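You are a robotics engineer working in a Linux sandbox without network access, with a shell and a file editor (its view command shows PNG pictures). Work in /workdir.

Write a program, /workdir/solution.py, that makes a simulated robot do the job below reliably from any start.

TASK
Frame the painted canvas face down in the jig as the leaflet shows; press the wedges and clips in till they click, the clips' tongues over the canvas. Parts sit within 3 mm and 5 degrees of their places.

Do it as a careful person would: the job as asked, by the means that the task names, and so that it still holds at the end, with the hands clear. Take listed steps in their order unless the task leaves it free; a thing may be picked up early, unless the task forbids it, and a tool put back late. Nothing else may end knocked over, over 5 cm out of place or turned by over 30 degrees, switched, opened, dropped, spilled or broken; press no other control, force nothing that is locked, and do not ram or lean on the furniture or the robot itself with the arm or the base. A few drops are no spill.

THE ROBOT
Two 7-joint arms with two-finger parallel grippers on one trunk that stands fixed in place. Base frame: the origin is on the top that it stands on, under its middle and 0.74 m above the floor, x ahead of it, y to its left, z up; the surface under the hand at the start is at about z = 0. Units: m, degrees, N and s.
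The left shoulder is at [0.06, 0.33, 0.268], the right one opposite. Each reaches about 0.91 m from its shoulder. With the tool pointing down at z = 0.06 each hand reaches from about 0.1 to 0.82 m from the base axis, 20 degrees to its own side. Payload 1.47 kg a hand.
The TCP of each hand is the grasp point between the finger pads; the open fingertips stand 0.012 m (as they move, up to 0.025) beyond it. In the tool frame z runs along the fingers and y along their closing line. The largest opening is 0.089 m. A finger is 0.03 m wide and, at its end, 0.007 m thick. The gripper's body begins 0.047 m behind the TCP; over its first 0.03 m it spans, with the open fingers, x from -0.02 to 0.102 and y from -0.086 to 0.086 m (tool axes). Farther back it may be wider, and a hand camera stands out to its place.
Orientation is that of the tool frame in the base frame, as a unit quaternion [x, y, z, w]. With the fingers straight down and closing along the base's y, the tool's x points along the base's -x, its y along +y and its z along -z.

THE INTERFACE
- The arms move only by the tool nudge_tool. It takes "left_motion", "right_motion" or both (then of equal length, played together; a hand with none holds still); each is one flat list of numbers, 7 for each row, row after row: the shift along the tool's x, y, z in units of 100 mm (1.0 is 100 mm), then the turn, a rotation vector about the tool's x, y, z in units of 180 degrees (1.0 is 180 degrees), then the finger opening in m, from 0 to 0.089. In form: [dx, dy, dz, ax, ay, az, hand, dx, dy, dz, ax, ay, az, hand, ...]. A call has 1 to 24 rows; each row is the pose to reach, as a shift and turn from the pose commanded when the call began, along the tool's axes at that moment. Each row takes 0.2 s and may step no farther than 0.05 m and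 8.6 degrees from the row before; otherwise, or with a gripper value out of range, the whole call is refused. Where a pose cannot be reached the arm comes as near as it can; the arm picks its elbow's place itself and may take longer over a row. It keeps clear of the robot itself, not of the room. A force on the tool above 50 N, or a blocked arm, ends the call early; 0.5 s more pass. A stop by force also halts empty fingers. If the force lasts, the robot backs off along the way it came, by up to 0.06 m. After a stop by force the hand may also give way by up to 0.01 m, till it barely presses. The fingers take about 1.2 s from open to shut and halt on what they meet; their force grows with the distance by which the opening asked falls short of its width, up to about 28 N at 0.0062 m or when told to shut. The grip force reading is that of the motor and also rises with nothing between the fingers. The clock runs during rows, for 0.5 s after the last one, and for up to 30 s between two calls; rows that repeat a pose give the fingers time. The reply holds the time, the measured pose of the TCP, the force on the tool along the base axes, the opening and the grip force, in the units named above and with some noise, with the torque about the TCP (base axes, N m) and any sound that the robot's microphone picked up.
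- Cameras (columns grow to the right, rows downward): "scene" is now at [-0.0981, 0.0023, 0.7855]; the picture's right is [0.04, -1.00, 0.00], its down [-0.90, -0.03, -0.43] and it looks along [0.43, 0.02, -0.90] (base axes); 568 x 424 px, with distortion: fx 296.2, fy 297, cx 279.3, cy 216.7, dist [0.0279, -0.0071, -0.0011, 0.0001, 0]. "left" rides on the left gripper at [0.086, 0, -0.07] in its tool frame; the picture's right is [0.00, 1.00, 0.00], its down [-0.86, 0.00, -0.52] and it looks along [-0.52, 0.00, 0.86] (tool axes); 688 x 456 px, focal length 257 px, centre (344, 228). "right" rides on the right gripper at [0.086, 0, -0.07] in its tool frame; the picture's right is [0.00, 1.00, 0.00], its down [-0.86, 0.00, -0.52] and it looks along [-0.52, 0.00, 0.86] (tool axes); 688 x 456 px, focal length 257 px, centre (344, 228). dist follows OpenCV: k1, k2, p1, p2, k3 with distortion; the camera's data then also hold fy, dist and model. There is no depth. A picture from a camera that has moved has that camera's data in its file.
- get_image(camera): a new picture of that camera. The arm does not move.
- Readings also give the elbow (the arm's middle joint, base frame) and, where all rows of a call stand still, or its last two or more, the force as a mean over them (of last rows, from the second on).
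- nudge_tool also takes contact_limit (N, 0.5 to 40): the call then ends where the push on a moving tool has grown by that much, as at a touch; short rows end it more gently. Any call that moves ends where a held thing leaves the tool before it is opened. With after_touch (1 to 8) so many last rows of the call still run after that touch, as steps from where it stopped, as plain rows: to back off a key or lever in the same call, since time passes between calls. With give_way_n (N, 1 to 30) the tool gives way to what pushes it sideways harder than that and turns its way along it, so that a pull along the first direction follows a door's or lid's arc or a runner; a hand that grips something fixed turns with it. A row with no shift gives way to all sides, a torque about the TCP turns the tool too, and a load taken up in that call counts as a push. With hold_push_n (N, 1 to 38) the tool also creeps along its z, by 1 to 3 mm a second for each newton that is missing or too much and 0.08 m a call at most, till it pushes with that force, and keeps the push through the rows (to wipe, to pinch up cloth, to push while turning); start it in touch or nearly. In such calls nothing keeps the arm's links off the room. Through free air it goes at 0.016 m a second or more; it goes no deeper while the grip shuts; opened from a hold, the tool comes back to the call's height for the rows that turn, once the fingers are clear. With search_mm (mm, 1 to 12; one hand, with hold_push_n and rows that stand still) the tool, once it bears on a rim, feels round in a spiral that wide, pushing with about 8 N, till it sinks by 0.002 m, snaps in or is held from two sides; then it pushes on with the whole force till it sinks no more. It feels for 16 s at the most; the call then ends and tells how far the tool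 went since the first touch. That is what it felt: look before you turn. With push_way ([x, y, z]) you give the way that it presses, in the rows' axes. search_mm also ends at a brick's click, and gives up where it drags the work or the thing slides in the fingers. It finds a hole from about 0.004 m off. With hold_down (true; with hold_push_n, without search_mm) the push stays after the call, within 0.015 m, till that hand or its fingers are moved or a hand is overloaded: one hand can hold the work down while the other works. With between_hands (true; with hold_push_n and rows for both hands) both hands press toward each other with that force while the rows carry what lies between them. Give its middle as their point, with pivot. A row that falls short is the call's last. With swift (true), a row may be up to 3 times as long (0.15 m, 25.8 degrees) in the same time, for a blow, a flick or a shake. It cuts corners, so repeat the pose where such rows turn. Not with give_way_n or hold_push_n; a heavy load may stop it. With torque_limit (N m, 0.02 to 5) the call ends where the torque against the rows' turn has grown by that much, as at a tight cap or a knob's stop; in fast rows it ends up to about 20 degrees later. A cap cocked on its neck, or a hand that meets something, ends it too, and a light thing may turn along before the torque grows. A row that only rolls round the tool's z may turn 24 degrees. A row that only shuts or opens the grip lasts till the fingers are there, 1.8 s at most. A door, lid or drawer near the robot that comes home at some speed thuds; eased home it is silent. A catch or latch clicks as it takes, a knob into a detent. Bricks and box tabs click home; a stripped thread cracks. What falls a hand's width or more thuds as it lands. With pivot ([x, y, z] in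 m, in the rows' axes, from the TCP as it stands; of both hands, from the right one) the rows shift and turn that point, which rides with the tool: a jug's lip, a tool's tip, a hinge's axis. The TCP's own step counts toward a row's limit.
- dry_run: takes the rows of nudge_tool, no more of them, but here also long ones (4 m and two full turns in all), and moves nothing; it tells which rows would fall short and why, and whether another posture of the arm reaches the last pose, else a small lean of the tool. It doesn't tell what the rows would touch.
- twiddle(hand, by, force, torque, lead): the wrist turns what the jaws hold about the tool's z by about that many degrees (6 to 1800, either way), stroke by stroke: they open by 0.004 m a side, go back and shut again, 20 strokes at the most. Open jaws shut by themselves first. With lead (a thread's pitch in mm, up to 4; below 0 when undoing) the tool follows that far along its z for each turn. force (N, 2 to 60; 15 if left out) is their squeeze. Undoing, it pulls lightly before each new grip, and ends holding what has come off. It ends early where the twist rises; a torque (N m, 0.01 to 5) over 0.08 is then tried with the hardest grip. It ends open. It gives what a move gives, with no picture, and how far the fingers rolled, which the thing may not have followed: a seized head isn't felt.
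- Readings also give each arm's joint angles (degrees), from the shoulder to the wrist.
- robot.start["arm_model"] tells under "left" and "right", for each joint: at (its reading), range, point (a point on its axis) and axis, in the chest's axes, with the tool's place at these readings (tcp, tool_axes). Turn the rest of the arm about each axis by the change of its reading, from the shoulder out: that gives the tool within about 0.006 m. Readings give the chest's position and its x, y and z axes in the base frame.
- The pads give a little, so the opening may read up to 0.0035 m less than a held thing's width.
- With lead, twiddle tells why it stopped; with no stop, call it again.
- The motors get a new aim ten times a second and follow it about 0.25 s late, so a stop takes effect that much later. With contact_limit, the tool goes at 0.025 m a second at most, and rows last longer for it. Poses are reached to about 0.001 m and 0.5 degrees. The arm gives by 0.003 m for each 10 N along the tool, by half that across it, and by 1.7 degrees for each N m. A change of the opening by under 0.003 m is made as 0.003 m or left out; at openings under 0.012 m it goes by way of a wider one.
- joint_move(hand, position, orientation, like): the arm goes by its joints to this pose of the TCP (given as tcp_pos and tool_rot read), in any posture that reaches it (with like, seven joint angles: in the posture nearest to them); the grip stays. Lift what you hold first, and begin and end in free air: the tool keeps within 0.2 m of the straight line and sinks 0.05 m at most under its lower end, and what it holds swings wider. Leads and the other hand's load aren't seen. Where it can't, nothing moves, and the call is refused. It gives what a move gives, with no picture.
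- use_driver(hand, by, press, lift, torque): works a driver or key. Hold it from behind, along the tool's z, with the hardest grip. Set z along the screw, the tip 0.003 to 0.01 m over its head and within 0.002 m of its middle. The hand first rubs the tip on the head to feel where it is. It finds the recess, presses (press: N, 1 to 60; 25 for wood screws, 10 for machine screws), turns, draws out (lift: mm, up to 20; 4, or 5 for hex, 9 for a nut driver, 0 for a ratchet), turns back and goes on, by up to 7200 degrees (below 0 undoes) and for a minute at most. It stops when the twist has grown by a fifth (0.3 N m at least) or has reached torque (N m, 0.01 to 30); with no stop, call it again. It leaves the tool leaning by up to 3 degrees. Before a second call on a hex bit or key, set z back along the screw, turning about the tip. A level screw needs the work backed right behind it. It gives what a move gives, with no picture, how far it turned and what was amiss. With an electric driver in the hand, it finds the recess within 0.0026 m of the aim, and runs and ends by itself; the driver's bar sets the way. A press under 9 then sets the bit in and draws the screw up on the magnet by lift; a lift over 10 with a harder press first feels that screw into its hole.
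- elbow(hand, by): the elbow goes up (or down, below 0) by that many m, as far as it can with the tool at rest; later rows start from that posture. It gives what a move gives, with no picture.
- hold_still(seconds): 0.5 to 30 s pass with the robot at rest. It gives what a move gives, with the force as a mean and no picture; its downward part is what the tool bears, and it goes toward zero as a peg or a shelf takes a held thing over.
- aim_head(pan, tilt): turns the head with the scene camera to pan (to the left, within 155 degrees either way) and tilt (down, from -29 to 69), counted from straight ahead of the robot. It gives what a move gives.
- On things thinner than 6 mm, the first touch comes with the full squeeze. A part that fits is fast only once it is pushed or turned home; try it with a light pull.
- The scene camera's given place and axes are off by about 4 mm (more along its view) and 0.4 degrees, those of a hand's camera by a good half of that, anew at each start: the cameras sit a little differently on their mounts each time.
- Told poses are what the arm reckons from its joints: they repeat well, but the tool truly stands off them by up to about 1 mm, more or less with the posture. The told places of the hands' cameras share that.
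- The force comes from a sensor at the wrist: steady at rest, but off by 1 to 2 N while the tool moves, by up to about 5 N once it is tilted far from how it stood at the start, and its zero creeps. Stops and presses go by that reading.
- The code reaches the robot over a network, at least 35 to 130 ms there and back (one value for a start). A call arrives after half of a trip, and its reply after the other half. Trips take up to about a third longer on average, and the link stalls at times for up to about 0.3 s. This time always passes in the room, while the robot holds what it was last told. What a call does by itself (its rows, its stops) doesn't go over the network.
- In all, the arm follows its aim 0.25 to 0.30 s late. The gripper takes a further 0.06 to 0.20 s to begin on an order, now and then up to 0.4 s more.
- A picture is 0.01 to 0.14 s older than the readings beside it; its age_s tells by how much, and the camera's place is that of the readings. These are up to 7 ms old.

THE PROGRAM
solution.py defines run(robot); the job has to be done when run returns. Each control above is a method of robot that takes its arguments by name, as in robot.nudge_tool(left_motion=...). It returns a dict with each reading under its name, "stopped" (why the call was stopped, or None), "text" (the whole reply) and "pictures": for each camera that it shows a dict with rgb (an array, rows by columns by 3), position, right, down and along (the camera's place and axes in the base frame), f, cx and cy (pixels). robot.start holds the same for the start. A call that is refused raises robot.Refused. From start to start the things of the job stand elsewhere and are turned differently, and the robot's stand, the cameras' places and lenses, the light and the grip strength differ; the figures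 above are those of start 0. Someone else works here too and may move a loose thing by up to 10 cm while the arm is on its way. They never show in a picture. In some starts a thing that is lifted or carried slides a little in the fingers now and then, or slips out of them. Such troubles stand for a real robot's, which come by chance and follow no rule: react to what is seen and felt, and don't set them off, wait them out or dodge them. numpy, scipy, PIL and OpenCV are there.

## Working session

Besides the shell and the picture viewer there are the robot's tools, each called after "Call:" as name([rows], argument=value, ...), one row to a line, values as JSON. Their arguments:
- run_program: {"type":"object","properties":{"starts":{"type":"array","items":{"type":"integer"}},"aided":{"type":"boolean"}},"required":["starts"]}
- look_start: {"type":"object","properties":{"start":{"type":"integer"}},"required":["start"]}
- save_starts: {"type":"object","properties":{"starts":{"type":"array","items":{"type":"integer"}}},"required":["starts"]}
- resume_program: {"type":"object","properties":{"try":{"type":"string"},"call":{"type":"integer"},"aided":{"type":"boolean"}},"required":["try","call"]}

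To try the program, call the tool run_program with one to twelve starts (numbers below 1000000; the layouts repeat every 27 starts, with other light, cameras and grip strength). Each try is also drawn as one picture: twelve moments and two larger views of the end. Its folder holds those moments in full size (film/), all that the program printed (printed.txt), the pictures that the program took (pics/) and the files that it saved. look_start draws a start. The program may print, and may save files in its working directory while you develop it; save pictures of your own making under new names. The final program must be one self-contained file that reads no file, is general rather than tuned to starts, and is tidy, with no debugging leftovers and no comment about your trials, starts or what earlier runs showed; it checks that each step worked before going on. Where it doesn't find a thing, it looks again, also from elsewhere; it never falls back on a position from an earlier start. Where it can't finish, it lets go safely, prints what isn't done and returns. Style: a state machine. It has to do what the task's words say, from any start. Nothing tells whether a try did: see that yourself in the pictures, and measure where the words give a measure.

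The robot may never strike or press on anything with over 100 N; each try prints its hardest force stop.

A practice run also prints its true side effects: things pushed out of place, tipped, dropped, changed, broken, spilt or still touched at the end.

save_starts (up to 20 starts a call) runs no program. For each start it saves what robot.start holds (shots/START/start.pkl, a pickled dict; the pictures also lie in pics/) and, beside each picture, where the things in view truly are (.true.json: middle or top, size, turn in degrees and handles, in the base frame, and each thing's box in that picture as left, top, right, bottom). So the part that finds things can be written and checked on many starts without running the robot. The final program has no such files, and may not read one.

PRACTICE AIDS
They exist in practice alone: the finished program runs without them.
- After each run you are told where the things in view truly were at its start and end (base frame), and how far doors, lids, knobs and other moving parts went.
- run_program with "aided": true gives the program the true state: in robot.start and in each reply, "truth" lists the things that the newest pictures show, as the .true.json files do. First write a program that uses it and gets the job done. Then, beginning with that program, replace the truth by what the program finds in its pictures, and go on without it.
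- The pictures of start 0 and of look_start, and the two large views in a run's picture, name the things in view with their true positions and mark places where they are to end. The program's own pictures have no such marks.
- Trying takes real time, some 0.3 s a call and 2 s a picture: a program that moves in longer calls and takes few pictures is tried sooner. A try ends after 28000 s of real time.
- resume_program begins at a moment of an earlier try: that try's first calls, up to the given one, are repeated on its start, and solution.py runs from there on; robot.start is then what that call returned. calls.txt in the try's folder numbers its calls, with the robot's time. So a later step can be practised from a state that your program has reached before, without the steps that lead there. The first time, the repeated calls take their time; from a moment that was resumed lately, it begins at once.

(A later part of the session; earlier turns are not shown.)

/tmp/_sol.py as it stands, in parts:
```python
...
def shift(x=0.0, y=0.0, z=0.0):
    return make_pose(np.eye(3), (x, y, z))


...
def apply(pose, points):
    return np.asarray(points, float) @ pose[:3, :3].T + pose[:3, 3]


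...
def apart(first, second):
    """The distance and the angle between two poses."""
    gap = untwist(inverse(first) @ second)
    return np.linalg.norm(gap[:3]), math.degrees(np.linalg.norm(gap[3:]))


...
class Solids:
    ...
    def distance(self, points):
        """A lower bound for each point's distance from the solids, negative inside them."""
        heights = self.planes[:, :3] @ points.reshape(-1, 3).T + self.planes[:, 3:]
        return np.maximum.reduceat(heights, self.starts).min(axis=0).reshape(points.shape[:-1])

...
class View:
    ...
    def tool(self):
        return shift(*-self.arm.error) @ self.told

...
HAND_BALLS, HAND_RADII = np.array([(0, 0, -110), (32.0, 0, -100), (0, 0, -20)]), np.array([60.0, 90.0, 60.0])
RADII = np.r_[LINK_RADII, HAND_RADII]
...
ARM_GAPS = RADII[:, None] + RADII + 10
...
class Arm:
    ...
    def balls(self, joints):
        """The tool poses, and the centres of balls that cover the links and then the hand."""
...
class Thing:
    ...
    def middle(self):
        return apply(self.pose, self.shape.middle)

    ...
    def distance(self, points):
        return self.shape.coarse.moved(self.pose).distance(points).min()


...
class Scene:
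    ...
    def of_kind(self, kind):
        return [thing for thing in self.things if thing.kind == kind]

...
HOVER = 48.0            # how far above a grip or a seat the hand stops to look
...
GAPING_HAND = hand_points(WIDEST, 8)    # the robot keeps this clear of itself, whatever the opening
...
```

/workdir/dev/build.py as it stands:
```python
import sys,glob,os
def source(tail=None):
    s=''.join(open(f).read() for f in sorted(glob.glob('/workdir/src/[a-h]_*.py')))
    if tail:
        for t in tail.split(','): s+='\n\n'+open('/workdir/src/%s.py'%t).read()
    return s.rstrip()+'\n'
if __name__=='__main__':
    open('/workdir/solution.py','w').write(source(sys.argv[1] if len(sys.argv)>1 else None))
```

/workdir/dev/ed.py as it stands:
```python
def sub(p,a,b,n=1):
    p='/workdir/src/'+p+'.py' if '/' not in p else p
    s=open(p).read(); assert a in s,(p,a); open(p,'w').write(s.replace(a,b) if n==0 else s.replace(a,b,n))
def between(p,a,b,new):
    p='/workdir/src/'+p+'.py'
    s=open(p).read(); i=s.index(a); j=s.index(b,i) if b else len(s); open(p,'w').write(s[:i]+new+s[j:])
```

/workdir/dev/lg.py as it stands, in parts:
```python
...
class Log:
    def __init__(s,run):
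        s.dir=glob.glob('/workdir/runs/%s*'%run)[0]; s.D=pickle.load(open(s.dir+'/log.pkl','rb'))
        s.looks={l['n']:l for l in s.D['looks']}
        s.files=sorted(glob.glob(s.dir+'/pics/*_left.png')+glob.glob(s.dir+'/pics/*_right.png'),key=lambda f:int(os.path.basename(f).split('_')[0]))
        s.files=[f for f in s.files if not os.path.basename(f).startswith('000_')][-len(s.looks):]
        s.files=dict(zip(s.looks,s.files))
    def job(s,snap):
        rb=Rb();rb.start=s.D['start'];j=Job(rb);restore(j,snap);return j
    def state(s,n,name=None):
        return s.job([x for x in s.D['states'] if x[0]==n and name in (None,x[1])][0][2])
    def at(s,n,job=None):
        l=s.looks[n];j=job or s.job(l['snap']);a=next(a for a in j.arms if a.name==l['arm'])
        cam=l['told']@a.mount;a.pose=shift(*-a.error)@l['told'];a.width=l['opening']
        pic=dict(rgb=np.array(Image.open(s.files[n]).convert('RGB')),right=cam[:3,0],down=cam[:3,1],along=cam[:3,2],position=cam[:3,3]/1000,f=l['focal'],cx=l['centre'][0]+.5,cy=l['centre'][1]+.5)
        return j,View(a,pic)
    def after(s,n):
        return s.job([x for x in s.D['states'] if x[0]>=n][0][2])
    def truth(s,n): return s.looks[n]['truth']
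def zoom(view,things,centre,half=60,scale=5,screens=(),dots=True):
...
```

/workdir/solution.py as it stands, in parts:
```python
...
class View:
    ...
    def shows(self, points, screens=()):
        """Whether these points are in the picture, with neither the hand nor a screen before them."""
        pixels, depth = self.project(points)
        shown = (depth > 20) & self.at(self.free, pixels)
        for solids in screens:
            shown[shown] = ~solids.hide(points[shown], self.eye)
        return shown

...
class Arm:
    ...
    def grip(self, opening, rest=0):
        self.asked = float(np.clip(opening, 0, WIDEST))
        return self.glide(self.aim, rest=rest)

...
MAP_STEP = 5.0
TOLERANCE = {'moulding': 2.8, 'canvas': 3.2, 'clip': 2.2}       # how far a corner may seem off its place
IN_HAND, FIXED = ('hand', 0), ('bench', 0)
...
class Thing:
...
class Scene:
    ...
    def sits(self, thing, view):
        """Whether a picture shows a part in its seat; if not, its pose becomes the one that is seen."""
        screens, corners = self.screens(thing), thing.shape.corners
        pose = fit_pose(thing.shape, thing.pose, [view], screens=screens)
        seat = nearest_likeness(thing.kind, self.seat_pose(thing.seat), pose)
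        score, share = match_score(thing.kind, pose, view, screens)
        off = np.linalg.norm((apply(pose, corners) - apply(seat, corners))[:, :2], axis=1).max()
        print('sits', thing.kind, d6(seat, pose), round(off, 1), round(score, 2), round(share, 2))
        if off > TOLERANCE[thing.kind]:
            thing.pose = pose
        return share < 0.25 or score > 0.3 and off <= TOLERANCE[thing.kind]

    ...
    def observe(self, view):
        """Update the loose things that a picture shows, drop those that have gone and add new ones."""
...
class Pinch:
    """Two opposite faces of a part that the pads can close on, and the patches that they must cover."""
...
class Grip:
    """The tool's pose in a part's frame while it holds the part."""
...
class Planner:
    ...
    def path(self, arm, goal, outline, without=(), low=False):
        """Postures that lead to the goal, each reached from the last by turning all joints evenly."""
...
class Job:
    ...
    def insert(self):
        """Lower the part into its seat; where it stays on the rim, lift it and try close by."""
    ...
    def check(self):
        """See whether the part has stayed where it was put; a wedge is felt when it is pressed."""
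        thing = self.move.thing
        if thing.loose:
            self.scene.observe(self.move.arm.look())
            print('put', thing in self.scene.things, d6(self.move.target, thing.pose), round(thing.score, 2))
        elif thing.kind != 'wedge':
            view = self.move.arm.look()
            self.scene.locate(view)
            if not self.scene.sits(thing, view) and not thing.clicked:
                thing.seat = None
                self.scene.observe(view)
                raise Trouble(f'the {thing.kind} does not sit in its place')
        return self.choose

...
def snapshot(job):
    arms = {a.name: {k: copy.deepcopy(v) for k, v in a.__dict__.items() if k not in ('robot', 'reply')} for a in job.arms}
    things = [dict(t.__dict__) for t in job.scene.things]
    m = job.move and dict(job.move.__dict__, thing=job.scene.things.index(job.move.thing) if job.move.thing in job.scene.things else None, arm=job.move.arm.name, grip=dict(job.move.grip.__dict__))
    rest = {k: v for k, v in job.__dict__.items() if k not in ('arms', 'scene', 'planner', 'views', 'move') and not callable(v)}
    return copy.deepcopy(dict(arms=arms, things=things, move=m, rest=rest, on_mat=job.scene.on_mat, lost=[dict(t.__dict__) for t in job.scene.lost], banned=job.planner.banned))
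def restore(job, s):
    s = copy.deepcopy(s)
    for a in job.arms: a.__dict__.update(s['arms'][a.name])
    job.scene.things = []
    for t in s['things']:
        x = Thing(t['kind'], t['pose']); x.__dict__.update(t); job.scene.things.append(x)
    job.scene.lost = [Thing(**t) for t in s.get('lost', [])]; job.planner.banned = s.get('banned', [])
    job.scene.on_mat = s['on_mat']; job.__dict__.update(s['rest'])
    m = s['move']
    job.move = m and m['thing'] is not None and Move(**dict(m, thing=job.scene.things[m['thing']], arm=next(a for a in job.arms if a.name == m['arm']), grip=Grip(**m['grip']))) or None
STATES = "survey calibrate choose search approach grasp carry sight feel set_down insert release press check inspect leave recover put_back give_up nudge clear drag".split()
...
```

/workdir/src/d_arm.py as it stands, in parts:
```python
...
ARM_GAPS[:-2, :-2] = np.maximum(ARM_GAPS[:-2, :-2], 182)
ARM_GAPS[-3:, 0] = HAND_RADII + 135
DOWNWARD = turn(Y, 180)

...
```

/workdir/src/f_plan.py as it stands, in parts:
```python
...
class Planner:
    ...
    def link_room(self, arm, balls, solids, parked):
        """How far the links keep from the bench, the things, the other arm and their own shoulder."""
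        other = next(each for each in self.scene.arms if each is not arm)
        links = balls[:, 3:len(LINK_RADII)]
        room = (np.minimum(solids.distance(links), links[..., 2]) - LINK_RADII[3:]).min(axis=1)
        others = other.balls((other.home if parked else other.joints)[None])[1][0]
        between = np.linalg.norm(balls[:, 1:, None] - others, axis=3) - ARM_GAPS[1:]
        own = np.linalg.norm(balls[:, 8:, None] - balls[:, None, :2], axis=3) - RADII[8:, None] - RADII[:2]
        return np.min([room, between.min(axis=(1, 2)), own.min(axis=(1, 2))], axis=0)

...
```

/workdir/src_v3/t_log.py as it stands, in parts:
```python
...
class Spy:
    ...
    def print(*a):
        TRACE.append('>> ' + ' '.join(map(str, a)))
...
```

```bash
cd /workdir/dev; python3 - <<'P'
from ed import *
sub('e_scene',"TOLERANCE = {'moulding': 2.8, 'canvas': 3.2, 'clip': 2.2}       # how far a corner may seem off its place",
"TOLERANCE = {'moulding': 2.8, 'wedge': 2.8, 'canvas': 3.2, 'clip': 2.2}     # how far a corner may seem off its place")
sub('e_scene','''"""Whether a picture shows a part in its seat; if not, its pose becomes the one that is seen."""''','''"""Whether a part is in its seat, for all that a picture shows."""''')
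sub('e_scene','''        if off > TOLERANCE[thing.kind]:
            thing.pose = pose
''','')
sub('g_job','''                thing.seat = None
                self.scene.observe(view)
''','''                thing.seat, thing.perched = None, True
                self.scene.observe(view)
''')
sub('t_log',"grip=dict(job.move.grip.__dict__))","grip=dict(job.move.grip.__dict__, pinch=dict(job.move.grip.pinch.__dict__)))")
sub('t_log',"if k not in ('arms', 'scene', 'planner', 'views', 'move') and","if k not in ('arms', 'scene', 'planner', 'views', 'move', 'leads') and")
sub('t_log',"banned=job.planner.banned))","leads=[dict(t.__dict__) for t in job.leads], banned=job.planner.banned))")
sub('t_log',"job.planner.banned = s.get('banned', [])","job.planner.banned = s.get('banned', []); job.leads = [Thing(**t) for t in s.get('leads', [])]")
sub('t_log',"grip=Grip(**m['grip'])))","grip=ungrip(m['grip'])))")
sub('t_log',"def restore(job, s):","""def ungrip(g):
    p = Pinch(**g['pinch']) if 'pinch' in g else Pinch(Y, Z, g['width'], [])
    return Grip(g['pose'], p, g['short'], g['cost'])
def restore(job, s):""")
P
cat > /workdir/src/t_x.py <<'P'
def STOP(job,name): return job.troubles>8 or job.sweeps>1 or job.plans>90
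P
python3 build.py t_log,t_x; python3 -m pyflakes /workdir/solution.py 2>/dev/null | head; python3 -c "
import sys; sys.path.insert(0,'/workdir'); import solution"
```

```text
(no output)
```

Call:
run_program(starts=[1,4,15,19,23,9], aided=true)

```text
start 1: the program ran to its end; ended at 972 s after 477 calls; force stops 0; side effects: none; picture: runs/027_start1/film.png
truly, at the start (base frame, m): frame molding middle [0.212, 0.088, 0.009], turned 0.0 degrees; frame molding middle [0.409, 0.188, 0.009], turned 179.0 degrees; frame molding middle [0.276, -0.286, 0.009], turned 3.0 degrees; frame molding middle [0.346, -0.353, 0.009], turned 0.0 degrees; painted canvas middle [0.24, -0.494, 0.013], turned -83.0 degrees; corner wedge middle [0.192, 0.263, 0.008], turned 98.0 degrees; canvas clip middle [0.336, 0.426, 0.008], turned 147.0 degrees; corner wedge middle [0.378, 0.133, 0.008], turned -77.0 degrees; canvas clip middle [0.347, 0.252, 0.008], turned 7.0 degrees; corner wedge middle [0.385, 0.06, 0.008], turned -54.0 degrees; canvas clip middle [0.562, 0.207, 0.008], turned 125.0 degrees; corner wedge middle [0.514, 0.249, 0.008], turned 14.0 degrees; canvas clip middle [0.268, 0.259, 0.008], turned 9.0 degrees; clip block middle [0.35, 0.32, 0.007], turned -90.0 degrees; framing leaflet middle [0.618, -0.095, 0.133], turned -90.0 degrees
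truly, at the end (base frame, m): frame molding middle [0.306, -0.189, 0.021], turned 0.0 degrees; frame molding middle [0.306, -0.012, 0.021], turned -180.0 degrees; frame molding middle [0.217, -0.101, 0.021], turned -90.0 degrees; frame molding middle [0.394, -0.1, 0.021], turned 90.0 degrees; painted canvas middle [0.305, -0.1, 0.028], turned 0.0 degrees; corner wedge middle [0.217, -0.19, 0.027], turned 90.0 degrees; canvas clip middle [0.306, -0.182, 0.031], turned 0.0 degrees; corner wedge middle [0.394, -0.011, 0.027], turned -90.0 degrees; canvas clip middle [0.306, -0.019, 0.031], turned 179.0 degrees; corner wedge middle [0.217, -0.012, 0.027], turned 0.0 degrees; canvas clip middle [0.387, -0.1, 0.031], turned 90.0 degrees; corner wedge middle [0.395, -0.189, 0.027], turned 0.0 degrees; canvas clip middle [0.224, -0.101, 0.031], turned -90.0 degrees; felt pad middle [0.24, -0.494, 0.002], turned -83.0 degrees; blue watercolor pan middle [0.335, 0.908, 0.008], turned -84.0 degrees; clip block middle [0.339, 0.316, 0.007], turned -90.0 degrees

calls 477 looks 87 cpu 167 troubles 0

start 4: the program ran to its end; ended at 528 s after 315 calls; force stops 0; side effects: none; picture: runs/027_start4/film.png
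truly, at the start (base frame, m): frame molding middle [0.355, 0.099, 0.009], turned -180.0 degrees; frame molding middle [0.208, 0.182, 0.009], turned -178.0 degrees; frame molding middle [0.269, -0.292, 0.009], turned -5.0 degrees; frame molding middle [0.342, -0.358, 0.009], turned -1.0 degrees; painted canvas middle [0.424, -0.512, 0.013], turned -92.0 degrees; corner wedge middle [0.126, 0.263, 0.008], turned 2.0 degrees; canvas clip middle [0.163, 0.073, 0.008], turned 65.0 degrees; corner wedge middle [0.469, -0.032, 0.008], turned 143.0 degrees; canvas clip middle [0.356, 0.175, 0.008], turned -59.0 degrees; corner wedge middle [0.085, 0.035, 0.008], turned -30.0 degrees; canvas clip middle [0.514, 0.181, 0.008], turned -27.0 degrees; corner wedge middle [0.412, 0.45, 0.008], turned 107.0 degrees; canvas clip middle [0.419, 0.196, 0.008], turned 65.0 degrees; clip block middle [0.35, 0.32, 0.007], turned -90.0 degrees; framing leaflet middle [0.607, -0.069, 0.133], turned -92.0 degrees
truly, at the end (base frame, m): frame molding middle [0.305, -0.013, 0.021], turned -180.0 degrees; frame molding middle [0.394, -0.101, 0.021], turned 90.0 degrees; frame molding middle [0.216, -0.102, 0.021], turned -90.0 degrees; frame molding middle [0.305, -0.189, 0.021], turned 0.0 degrees; painted canvas middle [0.424, -0.512, 0.013], turned -92.0 degrees; corner wedge middle [0.126, 0.263, 0.008], turned 2.0 degrees; canvas clip middle [0.163, 0.073, 0.008], turned 65.0 degrees; corner wedge middle [0.394, -0.189, 0.027], turned 180.0 degrees; canvas clip middle [0.356, 0.175, 0.008], turned -59.0 degrees; corner wedge middle [0.216, -0.013, 0.027], turned 0.0 degrees; canvas clip middle [0.514, 0.181, 0.008], turned -27.0 degrees; corner wedge middle [0.394, -0.012,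 0.027], turned 90.0 degrees; canvas clip middle [0.419, 0.196, 0.008], turned 65.0 degrees; felt pad middle [0.424, -0.512, 0.002], turned -92.0 degrees; clip block middle [0.35, 0.32, 0.007], turned -90.0 degrees
Trouble: the fingers met something above the moulding
Trouble: the left arm did not get through: it fell short
Trouble: the left arm did not get through: it fell short
Trouble: the left arm did not get through: it fell short
Trouble: the left arm did not get through: it fell short
Trouble: the left arm did not get through: it fell short
Trouble: the left arm did not get through: it fell short
calls 315 looks 64 cpu 99 troubles 7

start 15: the program ran to its end; ended at 1052 s after 586 calls; force stops 0; side effects: none; picture: runs/027_start15/film.png
truly, at the start (base frame, m): frame molding middle [0.268, -0.01, 0.009], turned 178.0 degrees; frame molding middle [0.322, 0.074, 0.009], turned -175.0 degrees; frame molding middle [0.357, -0.371, 0.009], turned 7.0 degrees; frame molding middle [0.273, -0.472, 0.009], turned -16.0 degrees; painted canvas middle [0.289, -0.653, 0.013], turned -82.0 degrees; corner wedge middle [0.081, 0.101, 0.008], turned 107.0 degrees; corner wedge middle [0.4, 0.314, 0.008], turned -156.0 degrees; canvas clip middle [0.284, -0.049, 0.008], turned 7.0 degrees; corner wedge middle [0.204, 0.191, 0.008], turned -7.0 degrees; canvas clip middle [0.09, 0.163, 0.008], turned -97.0 degrees; corner wedge middle [0.444, -0.005, 0.008], turned 76.0 degrees; canvas clip middle [0.162, 0.059, 0.008], turned 53.0 degrees; framing leaflet middle [0.6, -0.195, 0.133], turned -93.0 degrees; clip block middle [0.35, 0.22, 0.007], turned -90.0 degrees; felt pad middle [0.289, -0.653, 0.002], turned -82.0 degrees
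truly, at the end (base frame, m): frame molding middle [0.306, -0.112, 0.021], turned -180.0 degrees; frame molding middle [0.306, -0.289, 0.021], turned 0.0 degrees; frame molding middle [0.394, -0.2, 0.021], turned 90.0 degrees; frame molding middle [0.217, -0.2, 0.021], turned -90.0 degrees; painted canvas middle [0.306, -0.2, 0.028], turned -90.0 degrees; corner wedge middle [0.217, -0.289, 0.027], turned -90.0 degrees; canvas clip middle [0.224, -0.2, 0.031], turned -90.0 degrees; corner wedge middle [0.217, -0.111, 0.027], turned -180.0 degrees; canvas clip middle [0.387, -0.2, 0.031], turned 90.0 degrees; corner wedge middle [0.395, -0.289, 0.027], turned 1.0 degrees; canvas clip middle [0.306, -0.282, 0.031], turned 0.0 degrees; corner wedge middle [0.394, -0.111, 0.027], turned 90.0 degrees; canvas clip middle [0.306, -0.118, 0.031], turned -180.0 degrees; felt pad middle [0.289, -0.653, 0.002], turned -82.0 degrees; blue watercolor pan middle [0.335, 0.808, 0.008], turned -84.0 degrees; brush rest middle [0.415, 0.85, 0.007], turned -90.0 degrees
Trouble: the wedge does not go into its seat
calls 586 looks 89 cpu 93 troubles 1

start 19: the program ran to its end; ended at 876 s after 466 calls; force stops 0; side effects: none; picture: runs/027_start19/film.png
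truly, at the start (base frame, m): frame molding middle [0.226, 0.137, 0.009], turned -178.0 degrees; frame molding middle [0.265, 0.208, 0.009], turned 180.0 degrees; frame molding middle [0.088, -0.211, 0.009], turned -17.0 degrees; frame molding middle [0.359, -0.226, 0.009], turned 1.0 degrees; painted canvas middle [0.361, -0.448, 0.013], turned -85.0 degrees; corner wedge middle [0.078, 0.067, 0.008], turned 10.0 degrees; canvas clip middle [0.025, 0.17, 0.008], turned -30.0 degrees; corner wedge middle [0.317, 0.293, 0.008], turned 79.0 degrees; canvas clip middle [0.412, 0.369, 0.008], turned -38.0 degrees; corner wedge middle [0.429, 0.276, 0.008], turned -96.0 degrees; canvas clip middle [0.25, 0.302, 0.008], turned 0.0 degrees; corner wedge middle [0.471, 0.334, 0.008], turned 145.0 degrees; framing leaflet middle [0.501, 0.023, 0.133], turned -91.0 degrees; clip block middle [0.3, 0.37, 0.007], turned -90.0 degrees
truly, at the end (base frame, m): frame molding middle [0.256, 0.038, 0.021], turned -180.0 degrees; frame molding middle [0.344, -0.051, 0.021], turned 90.0 degrees; frame molding middle [0.167, -0.051, 0.021], turned -90.0 degrees; frame molding middle [0.255, -0.139, 0.021], turned 0.0 degrees; painted canvas middle [0.255, -0.051, 0.028], turned -90.0 degrees; corner wedge middle [0.344, 0.038, 0.027], turned -90.0 degrees; canvas clip middle [0.337, -0.051, 0.031], turned 90.0 degrees; corner wedge middle [0.344, -0.139, 0.027], turned 0.0 degrees; canvas clip middle [0.415, 0.368, 0.008], turned -32.0 degrees; corner wedge middle [0.166, -0.14, 0.027], turned -90.0 degrees; canvas clip middle [0.256, 0.031, 0.031], turned -180.0 degrees; corner wedge middle [0.167, 0.038, 0.027], turned 0.0 degrees; canvas clip middle [0.174, -0.051, 0.031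], turned -90.0 degrees; felt pad middle [0.362, -0.447, 0.002], turned -85.0 degrees; clip block middle [0.303, 0.369, 0.007], turned -90.0 degrees

calls 466 looks 89 cpu 120 troubles 0

start 23: the program ran to its end; ended at 447 s after 241 calls; force stops 0; side effects: none; picture: runs/027_start23/film.png
truly, at the start (base frame, m): frame molding middle [0.318, 0.075, 0.009], turned -172.0 degrees; frame molding middle [0.323, 0.175, 0.009], turned -162.0 degrees; frame molding middle [0.315, -0.279, 0.009], turned -2.0 degrees; frame molding middle [0.336, -0.357, 0.009], turned 9.0 degrees; painted canvas middle [0.434, -0.528, 0.013], turned -125.0 degrees; corner wedge middle [0.163, 0.351, 0.008], turned -144.0 degrees; canvas clip middle [0.507, 0.369, 0.008], turned 162.0 degrees; corner wedge middle [0.51, 0.191, 0.008], turned -71.0 degrees; canvas clip middle [0.616, 0.238, 0.008], turned -115.0 degrees; corner wedge middle [0.463, 0.16, 0.008], turned -58.0 degrees; canvas clip middle [0.459, 0.07, 0.008], turned 133.0 degrees; corner wedge middle [0.252, 0.26, 0.008], turned -23.0 degrees; canvas clip middle [0.096, 0.13, 0.008], turned 33.0 degrees; framing leaflet middle [0.596, -0.094, 0.133], turned -92.0 degrees; clip block middle [0.35, 0.32, 0.007], turned -90.0 degrees
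truly, at the end (base frame, m): frame molding middle [0.305, -0.011, 0.021], turned -180.0 degrees; frame molding middle [0.394, -0.1, 0.021], turned 90.0 degrees; frame molding middle [0.305, -0.188, 0.021], turned 0.0 degrees; frame molding middle [0.216, -0.1, 0.021], turned -90.0 degrees; painted canvas middle [0.434, -0.528, 0.013], turned -125.0 degrees; corner wedge middle [0.163, 0.351, 0.008], turned -144.0 degrees; canvas clip middle [0.507, 0.369, 0.008], turned 162.0 degrees; corner wedge middle [0.394, -0.188, 0.027], turned -180.0 degrees; canvas clip middle [0.616, 0.238, 0.008], turned -115.0 degrees; corner wedge middle [0.394, -0.011, 0.027], turned -92.0 degrees; canvas clip middle [0.459, 0.07, 0.008], turned 133.0 degrees; corner wedge middle [0.216, -0.011, 0.027], turned 0.0 degrees; canvas clip middle [0.096, 0.13, 0.008], turned 33.0 degrees; felt pad middle [0.434, -0.528, 0.002], turned -125.0 degrees; clip block middle [0.35, 0.32, 0.007], turned -90.0 degrees
Trouble: the left arm did not get through: it fell short
Trouble: the left arm did not get through: it fell short
calls 241 looks 54 cpu 65 troubles 2

start 9: the program ran to its end; ended at 915 s after 497 calls; force stops 0; side effects: none; picture: runs/027_start9/film.png
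truly, at the start (base frame, m): frame molding middle [0.315, 0.085, 0.009], turned -180.0 degrees; frame molding middle [0.297, 0.191, 0.009], turned -172.0 degrees; frame molding middle [0.333, -0.278, 0.009], turned -8.0 degrees; frame molding middle [0.476, -0.371, 0.009], turned -173.0 degrees; painted canvas middle [0.302, -0.531, 0.013], turned -102.0 degrees; corner wedge middle [0.217, 0.273, 0.008], turned -59.0 degrees; canvas clip middle [0.09, 0.067, 0.008], turned 15.0 degrees; corner wedge middle [0.065, -0.063, 0.008], turned -34.0 degrees; canvas clip middle [0.289, 0.403, 0.008], turned -166.0 degrees; corner wedge middle [0.284, 0.259, 0.008], turned 106.0 degrees; canvas clip middle [0.082, 0.182, 0.008], turned -142.0 degrees; corner wedge middle [0.437, 0.03, 0.008], turned -52.0 degrees; canvas clip middle [0.461, 0.232, 0.008], turned -20.0 degrees; framing leaflet middle [0.59, -0.043, 0.133], turned -97.0 degrees; clip block middle [0.35, 0.32, 0.007], turned -90.0 degrees
truly, at the end (base frame, m): frame molding middle [0.306, -0.012, 0.021], turned 180.0 degrees; frame molding middle [0.394, -0.101, 0.021], turned 90.0 degrees; frame molding middle [0.305, -0.189, 0.021], turned 0.0 degrees; frame molding middle [0.217, -0.1, 0.021], turned -90.0 degrees; painted canvas middle [0.305, -0.1, 0.028], turned -90.0 degrees; corner wedge middle [0.217, -0.189, 0.027], turned 89.0 degrees; canvas clip middle [0.306, -0.018, 0.031], turned -180.0 degrees; corner wedge middle [0.394, -0.189, 0.027], turned 180.0 degrees; canvas clip middle [0.305, -0.182, 0.031], turned 0.0 degrees; corner wedge middle [0.394, -0.012, 0.027], turned 90.0 degrees; canvas clip middle [0.387, -0.101, 0.031], turned 90.0 degrees; corner wedge middle [0.217, -0.011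, 0.027], turned 0.0 degrees; canvas clip middle [0.224, -0.1, 0.031], turned -90.0 degrees; felt pad middle [0.302, -0.531, 0.002], turned -102.0 degrees; clip block middle [0.348, 0.316, 0.007], turned -90.0 degrees

calls 497 looks 84 cpu 91 troubles 0
```

```bash
cd /workdir/dev; ./ts.sh '027*'; grep -B3 -m2 'fell short' /workdir/runs/027_start4/trace.txt | cut -c1-200;  grep -B6 -m1 'fell short' /workdir/runs/027_start23/trace.txt | cut -c1-200
```

```text
027_start1  |47 mo(410,188)>mo2 l c0.1 |65 mo(212,87)>mo0 l c0.3 |82 mo(346,-354)>mo1 r c0.3 t1 |107 mo(276,-286)>mo3 l c0.8 |127 we(379,133)>we1 l12 c0.9 |148 we(386,61)>we2 r12 c0.9 t1 |179 we(515,248)>we0 l12 c1.0 |203 we(192,261)>we3 l22 c6.8 S13 |233 we(192,264)>we3 l22 c7.3 t1 t2 |267 ca(240,-493)>ca0 r c0.3 t1 |288 cl(269,260)>bl1 r36 c4.9 |306 cl(331,323)>cl3 l16 c0.5 |330 cl(347,253)>bl1 r36 c4.2 |351 cl(329,316)>cl2 l16 c0.5 |375 cl(339,426)>bl0 l36 c5.9 |393 cl(275,322)>cl0 l16 c1.6 |415 cl(562,206)>mat l36 c8.3 |431 cl(300,100)>bl1 r36 c4.5 |450 cl(325,315)>cl1 r16 c0.7 
027_start15  |48 mo(269,-10)>mo2 r c0.0 |65 mo(358,-371)>mo1 r c0.1 |82 mo(322,74)>mo0 l c0.4 |101 mo(274,-473)>mo3 r c6.7 |136 we(443,-4)>we1 r12 c0.9 t1 |164 we(399,313)>we2 l12 c1.0 |186 we(204,190)>we0 r22 c2.0 t1 |217 we(81,101)>mat l12 c9.9 |234 we(340,-20)>we3 r22 c5.5 t1 t2 t3 t4 t5 t6 t7 t8 t9 t10 t11 !wedge does not go into its seat |307 we(340,-18)>we3 l22 c5.9 t1 |338 ca(289,-653)>ca0 r c0.2 |355 cl(162,60)>bl0 l36 c4.3 |375 cl(283,220)>cl2 r16 c0.1 |399 cl(284,-49)>mat r36 c7.7 |413 cl(320,-0)>bl0 r36 c3.8 |431 cl(280,225)>cl1 r16 c0.4 |453 cl(90,162)>mat l36 c11.7 |473 cl(240,-1)>bl0 r36 c4.3 |494 cl(277,229)>cl0 r16 c0.8 |518 cl(99,3)>mat l34 c20.4 |534 cl(328,-2)>bl0 r36 c4.8 |556 cl(281,225)>cl3 r16 c1.3 
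027_start19  |48 mo(225,137)>mo2 r c0.0 |65 mo(359,-225)>mo0 l c0.1 |86 mo(265,209)>mo1 r c0.1 |106 mo(88,-210)>mat r c16.8 |121 mo(140,-559)>mo3 r c1.7 |139 we(472,335)>we2 l12 c1.0 |163 we(317,293)>we0 l12 c1.4 t1 |191 we(429,276)>we3 l22 c6.3 |216 we(78,67)>mat r12 c6.8 |234 we(262,119)>we1 r12 c0.9 |255 ca(361,-445)>ca0 r c0.2 t1 |276 cl(239,433)>bl0 l36 c7.2 |296 cl(230,376)>cl3 l16 c2.7 |319 cl(26,170)>bl0 l36 c10.1 |341 cl(218,374)>cl1 l16 c2.8 |364 cl(250,302)>mat r36 c9.6 |382 cl(279,139)>bl2 r36 c3.9 |400 cl(338,371)>cl2 l16 c0.4 S18
027_start23  |46 mo(318,75)>mo2 l c0.0 |65 mo(315,-279)>mo0 l c0.1 |82 mo(323,175)>mo1 r c0.2 |102 mo(337,-357)>mo3 r c0.8 |119 we(462,159)>we1 r12 c1.0 |140 we(252,260)>we2 r12 c1.5 |161 we(509,191)>we0 r12 c1.3 |183 we(163,351)>mat l24 c18.9 !left arm did not get through: it fell short S1 |196 we(163,351)>mat l24 c18.9 !left arm did not get through: it fell short S18
027_start4  |47 mo(355,98)>mo2 l c0.0 !fingers met something above the moulding S1 |57 mo(291,108)>mo2 r c0.0 |76 mo(208,182)>mo1 r c0.1 |93 mo(343,-358)>mo0 r c0.4 |110 mo(268,-292)>mo3 l c0.7 |130 we(467,-32)>we0 l12 c1.0 |151 we(412,449)>we1 l12 c1.0 |173 we(126,263)>we2 l22 c8.4 !left arm did not get through: it fell short |182 we(85,36)>mat r12 c7.7 |199 we(300,80)>we2 l12 c0.9 |223 we(125,262)>mat l24 c19.9 !left arm did not get through: it fell short |232 we(125,262)>mat l24 c20.6 !left arm did not get through: it fell short S1 |247 we(125,262)>we3 l22 c8.4 !left arm did not get through: it fell short |258 we(125,262)>mat l24 c19.9 !left arm did not get through: it fell short |268 we(125,262)>mat l24 c20.2 !left arm did not get through: it fell short S18
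027_start9  |47 mo(315,86)>mo2 l c0.0 |66 mo(334,-277)>mo0 l c0.1 |83 mo(297,190)>mo1 r c0.1 |103 mo(477,-370)>mo3 r c0.4 t1 |128 we(284,260)>we1 r12 c1.0 |149 we(436,31)>we2 r22 c3.2 |152 we(437,30)>we2 r22 c3.3 |174 we(217,273)>we3 l22 c6.9 S1 |181 we(217,273)>we3 l22 c7.1 |206 we(66,-63)>mat r21 c15.1 |223 we(300,83)>we0 r12 c0.9 t1 |251 ca(304,-531)>ca0 r c0.2 |266 cl(462,233)>bl0 r36 c4.9 |284 cl(279,324)>cl3 l16 c1.4 |308 cl(289,403)>bl0 l36 c5.6 |311 cl(91,68)>mat r36 c10.8 |327 cl(300,100)>bl1 r36 c4.2 |344 cl(333,317)>cl2 l16 c0.5 |368 cl(289,402)>bl2 l36 c7.4 |388 cl(370,325)>cl0 l16 c0.1 t1 t2 |420 cl(83,182)>mat l37 c21.9 |436 cl(301,100)>bl1 r36 c4.4 |455 cl(333,316)>cl1 l16 c0.7 t1 t2 t3 
178 t308 joint l  p[189.  184.3  96.7] F[0.3 0.1 0.2] w30.8  
179 joint_move REFUSED it found no way there; nothing moved
180 t313 nudge l cont=10.0 p[135.7 253.   84.5] F[0.3 0.  0.2] w30.8  
>> Trouble: the left arm did not get through: it fell short
--
228 t398 joint l  p[162.  199.3  85.3] F[ 0.2 -0.2  0.3] w32.9  
229 joint_move REFUSED it found no way there; nothing moved
230 t402 nudge l cont=10.0 p[130.7 253.6  79.6] F[ 0.2 -0.2  0.2] w32.9  
>> Trouble: the left arm did not get through: it fell short
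186 joint_move REFUSED it found no way there; nothing moved
187 t352 joint l  p[280.9 479.2 184.6] F[-0.4 -0.6  0.7] w32.5  
188 joint_move REFUSED it found no way there; nothing moved
189 t353 joint l  p[234.6 411.6 125.8] F[-0.4 -0.8  1. ] w32.5  
190 joint_move REFUSED it found no way there; nothing moved
191 t358 nudge l cont=10.0 p[171.2 357.2  81.1] F[-0.6 -1.   0.8] w32.5  
>> Trouble: the left arm did not get through: it fell short
```

```bash
cd /workdir/dev; cat > t34.py <<'P'
from lg import *
np.set_printoptions(precision=1,suppress=True,linewidth=190)
for r,ns in (('027_start4',(173,223,232,247,258,268)),('027_start23',(183,196)),('027_start1',(203,233)),('027_start9',(174,420)),('027_start15',(453,))):
    L=Log(r)
    for n in ns:
        j=L.state(n,'approach');m=j.move;tool=shift(z=HOVER)@m.thing.pose@m.grip.pose
        nxt=[x for x in L.D['states'] if x[0]>n][0];k=L.job(nxt[2]);a=next(a for a in k.arms if a.name==m.arm.name)
        b=a.balls(m.pick[None])[1][0]
        own=np.linalg.norm(b[8:,None]-b[None,:2],axis=2)-RADII[8:,None]-RADII[:2]
        print(r[4:],n,nxt[1],'z',tool[:3,2]*10,'x',tool[:3,0]*10,'off',(a.pose-tool)[:3,3],round(apart(a.pose,tool)[1],1),'q',np.degrees(m.pick).round(),np.degrees(a.joints).round(),'gap',j.scene.fixed.distance(apply(tool,GAPING_HAND)).min().round(),'own',own.min().round())
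P
python3 t34.py; sed -n '178,181p' /workdir/runs/027_start4/calls.txt | cut -c1-400
```

```text
start4 173 recover z [-4.2  3.9 -8.2] x [ 6.1 -5.5 -5.7] off [ 5.5 -6.9  1.7] 1.0 q [ 18. -32.  30. 170.  14.  75. -12.] [ 25. -30.  22. 169.  10.  73.  -8.] gap 22.0 own 43.0
start4 223 recover z [-2.6  5.1 -8.2] x [ 3.7 -7.3 -5.7] off [ 4.2 -6.2  1.3] 3.3 q [ 82. -32. -30. 171. -17.  75.   8.] [ 74. -30. -21. 170. -13.  73.   7.] gap 10.0 own 40.0
start4 232 recover z [-5.3  2.2 -8.2] x [ 7.6 -3.2 -5.7] off [-1.  -3.3 25.5] 26.0 q [ 32. -29.   0. 171.   6.  72.   6.] [ 68. -36. -22. 169. -11.  80.  11.] gap 8.0 own 43.0
start4 247 recover z [-4.2  3.9 -8.2] x [ 6.  -5.6 -5.7] off [10.8 -0.9  4.9] 0.4 q [ 18. -32.  30. 170.  14.  75. -12.] [ 16. -31.  30. 169.  12.  75. -12.] gap 22.0 own 42.0
start4 258 recover z [-2.6  5.1 -8.2] x [ 3.7 -7.3 -5.7] off [ 9.  -2.6 20.5] 7.5 q [ 82. -32. -30. 171. -17.  75.   8.] [ 50. -33.   1. 170.  -3.  77.  -4.] gap 10.0 own 40.0
start4 268 recover z [-5.3  2.3 -8.2] x [ 7.5 -3.3 -5.7] off [ 3.4 -1.  23.7] 25.5 q [ 33. -28.   0. 171.   6.  72.   6.] [ 47. -34.  -0. 169.  -1.  78.  -2.] gap 9.0 own 44.0
start23 183 recover z [-4.9 -3.  -8.2] x [ 7.   4.3 -5.7] off [3.6 3.1 2.4] 0.4 q [-23. -26.   0. 169.   5.  71.   6.] [-25. -25.   2. 169.   6.  71.   4.] gap 20.0 own 53.0
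start23 196 recover z [-4.9 -3.  -8.2] x [ 7.   4.3 -5.7] off [5.4 4.3 4.3] 1.0 q [-23. -26.   0. 170.   6.  71.   6.] [-25. -27.   2. 169.   6.  72.   5.] gap 18.0 own 51.0
178 313.9 s nudge_tool
179 314.0 s get_image
180 320.3 s nudge_tool
181 321.9 s joint_moveTraceback (most recent call last):
  File "/workdir/dev/t34.py", line 6, in <module>
    j=L.state(n,'approach');m=j.move;tool=shift(z=HOVER)@m.thing.pose@m.grip.pose
  File "/workdir/dev/lg.py", line 14, in state
    return s.job([x for x in s.D['states'] if x[0]==n and name in (None,x[1])][0][2])
                 ~~~~~~~~~~~~~~~~~~~~~~~~~~~~~~~~~~~~~~~~~~~~~~~~~~~~~~~~~~~~~^^^
IndexError: list index out of range
```

```bash
cd /workdir/dev; python3 - <<'P'
from ed import *
sub('d_arm','''ARM_GAPS[-3:, 0] = HAND_RADII + 135
''','''ARM_GAPS[-3:, 0] = HAND_RADII + 140
OWN_GAPS = RADII[8:, None] + RADII[:2]      # the same between an arm's wrist and hand and its own shoulder
OWN_GAPS[2:, 0] = ARM_GAPS[10:, 0]
''')
sub('f_plan'," - RADII[8:, None] - RADII[:2]"," - OWN_GAPS")
P
cat > t35.py <<'P'
from lg import *
np.set_printoptions(precision=1,suppress=True,linewidth=190)
L=Log('027_start19');j=L.job(L.D['states'][-1][2])
print([(t.kind,t.middle.round(),t.pose[2,:3],round(t.score,2)) for t in j.scene.things if t.loose])
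L=Log('027_start1')
print([(x[0],x[1]) for x in L.D['states'] if 200<x[0]<212])
for n in (203,207,209):
  j=L.after(n);print([(t.kind,t.middle.round(),t.pose[2,:3],round(t.score,2)) for t in j.scene.things if t.loose and t.kind=='wedge'])
P
python3 t35.py; awk '/== approach @234/,/== approach @307/' /workdir/runs/027_start15/trace.txt | grep '>>' | cut -c1-110;  awk '/== approach @307/,/== approach @338/' /workdir/runs/027_start15/trace.txt | grep '>>' | cut -c1-110
```

```text
[('leaflet', array([476.,  24., 132.]), array([-0., -0.,  1.]), np.float64(0.5)), ('block', array([302., 370.,   7.]), array([-0.,  0.,  1.]), np.float64(0.65)), ('clip', array([413., 369.,   8.]), array([-0., -1.,  0.]), np.float64(0.64))]
[(202, 'sight'), (203, 'feel'), (206, 'insert'), (208, 'release'), (210, 'check'), (210, 'choose'), (210, 'press')]
[('wedge', array([-54., 172.,  11.]), array([ 1., -0., -0.]), np.float64(0.46)), ('wedge', array([78., 67.,  7.]), array([ 0., -0.,  1.]), np.float64(0.69))]
[('wedge', array([-54., 172.,  11.]), array([ 1., -0., -0.]), np.float64(0.46)), ('wedge', array([78., 67.,  7.]), array([ 0., -0.,  1.]), np.float64(0.69))]
[('wedge', array([-54., 172.,  11.]), array([ 1., -0., -0.]), np.float64(0.46)), ('wedge', array([78., 67.,  7.]), array([ 0., -0.,  1.]), np.float64(0.69))]
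>> held wedge [ 0.02  0.12 -0.04  0.    0.    0.01] 0.57 err [ 0.15 -0.77 -0.13]
>> feel -0.4 [-0.3  0.2  0.6]
>> gap wedge ('wedge', 3) 0 9.7 4.8 [-0.3  0.2  0.6]
>> held wedge [ 0.01  0.03 -0.01  0.    0.    0.01] 0.49 err [-0.96 -0.38 -0.13]
>> feel -0.2 [0.  0.2 0.1]
>> gap wedge ('wedge', 3) 1 9.9 4.8 [-0.5  0.3  1.1]
>> gap wedge ('wedge', 3) 2 10.0 4.8 [-0.5  0.5  1. ]
>> gap wedge ('wedge', 3) 3 10.0 4.8 [-0.2  0.1  1.4]
>> gap wedge ('wedge', 3) 4 10.1 4.8 [-0.3  0.2  0.9]
>> held wedge [ 0.01 -0.03  0.01 -0.    0.    0.01] 0.49 err [-1.04 -0.32 -0.11]
>> feel -0.1 [-0.3  0.4  0.9]
>> gap wedge ('wedge', 3) 5 10.1 4.8 [-0.4  0.   0.6]
>> gap wedge ('wedge', 3) 6 10.1 4.8 [-0.3  0.3  1.2]
>> gap wedge ('wedge', 3) 7 10.1 4.8 [-0.3  0.4  0.6]
>> gap wedge ('wedge', 3) 8 10.2 4.8 [0.1 0.  0.6]
>> held wedge [ 0.01  0.02 -0.01 -0.    0.    0.  ] 0.51 err [-1.07 -0.09 -0.1 ]
>> feel -0.1 [-0.5  0.7  0.4]
>> gap wedge ('wedge', 3) 9 10.2 4.8 [-0.1  0.3  0.8]
>> gap wedge ('wedge', 3) 10 10.2 4.8 [-0.4  0.4  1. ]
>> gap wedge ('wedge', 3) 11 10.2 4.8 [-0.3  0.6  0.6]
>> Trouble: the wedge does not go into its seat
>> held wedge [ 0.01  0.02 -0.01  0.    0.   -0.  ] 0.56 err [-1.   -0.28 -0.09]
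>> put True [ -0.6   -0.94   0.    -0.     0.   179.62] 0.64
>> held wedge [-0.01 -0.09  0.17  0.    0.    0.  ] 0.63 err [-0.22  0.15  0.6 ]
>> feel -0.2 [ 0.1 -0.7  0.4]
>> gap wedge ('wedge', 3) 0 10.1 4.8 [-0.1  0.4  1. ]
>> held wedge [-0.03 -0.01  0.01  0.   -0.    0.  ] 0.64 err [-1.49 -0.24  0.59]
>> feel 0.5 [0.2 0.2 0.5]
>> gap wedge ('wedge', 3) 1 3.6 4.8 [-0.2  0.5  0.2]
>> touch 0.8
>> 24.0 -0.8 [-3.4 12.5 23.5] 1
```

```bash
cd /workdir/dev; python3 - <<'P'
from ed import *
sub('/workdir/dev/lg.py',"s.dir=glob.glob('/workdir/runs/%s*'%run)[0]","s.dir=sorted(glob.glob('/workdir/runs/%s*'%run))[0]")
P
cat > t36.py <<'P'
from lg import *
np.set_printoptions(precision=2,suppress=True,linewidth=190)
L=Log('027_start15');ims=[]
for n in [n for n in L.looks if 234<n<330 and L.looks[n]['state']=='sight']:
    k=L.after(n);j,v=L.at(n,k);th=k.move.thing
    if not k.move.seat: continue
    th.pose=v.tool@k.held;seat=Thing('wedge',k.move.target)
    tr=[t for t in L.truth(n) if t['name']=='corner wedge' and t['centre'][2]>.033]
    print(n,v.tool[:3,2],'est',th.middle,round(math.degrees(math.atan2(th.pose[1,0],th.pose[0,0])),1),th.pose[2,:3],'truth',[(np.array(t['centre'])*1000,t['yaw']+45) for t in tr],'seat',seat.middle)
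    ims.append(cv2.resize(zoom(v,[th,seat]+k.scene.of_kind('moulding'),(th.middle+seat.middle)/2,75,3),(450,450)))
print([(t['name'][:9],np.array(t['centre'])*1000,t['yaw']) for t in L.truth(list(L.looks)[-1]) if 'wedge' in t['name']])
cv2.imwrite('/workdir/pics/m1.png',np.vstack([np.hstack(ims[:3]),np.hstack(ims[-3:])]))
P
python3 t36.py
```

```text
247 [-0.3  -0.3  -0.91] est [ 217.99 -290.2    79.75] 135.2 [0. 0. 1.] truth [(array([ 217., -290.,   80.]), -45.0)] seat [ 217.11 -289.95   26.8 ]
254 [-0.29 -0.3  -0.91] est [ 217.3  -289.79   56.72] 135.2 [-0. -0.  1.] truth [(array([ 216., -290.,   57.]), -45.0)] seat [ 216.99 -289.92   26.8 ]
270 [-0.29 -0.3  -0.91] est [ 215.96 -288.55   56.15] 135.2 [-0. -0.  1.] truth [(array([ 215., -289.,   56.]), -45.0)] seat [ 217.09 -289.87   26.8 ]
286 [-0.29 -0.3  -0.91] est [ 217.04 -287.58   56.24] 135.2 [-0. -0.  1.] truth [(array([ 216., -288.,   56.]), -45.0)] seat [ 217.2  -289.89   26.8 ]
319 [-0.3  -0.3  -0.91] est [ 218.69 -289.81   79.4 ] -45.0 [ 0. -0.  1.] truth [(array([ 217., -291.,   79.]), -45.0)] seat [ 217.9  -289.38   26.8 ]
326 [-0.3  -0.3  -0.91] est [ 218.99 -290.07   57.33] -45.0 [ 0.01 -0.    1.  ] truth [(array([ 217., -291.,   57.]), -45.0)] seat [ 218.01 -289.3    26.8 ]
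[('corner we', array([ 217., -289.,   27.]), -90.0), ('corner we', array([ 217., -111.,   27.]), -180.0), ('corner we', array([ 395., -289.,   27.]), 1.0), ('corner we', array([ 394., -111.,   27.]), 90.0)]
```

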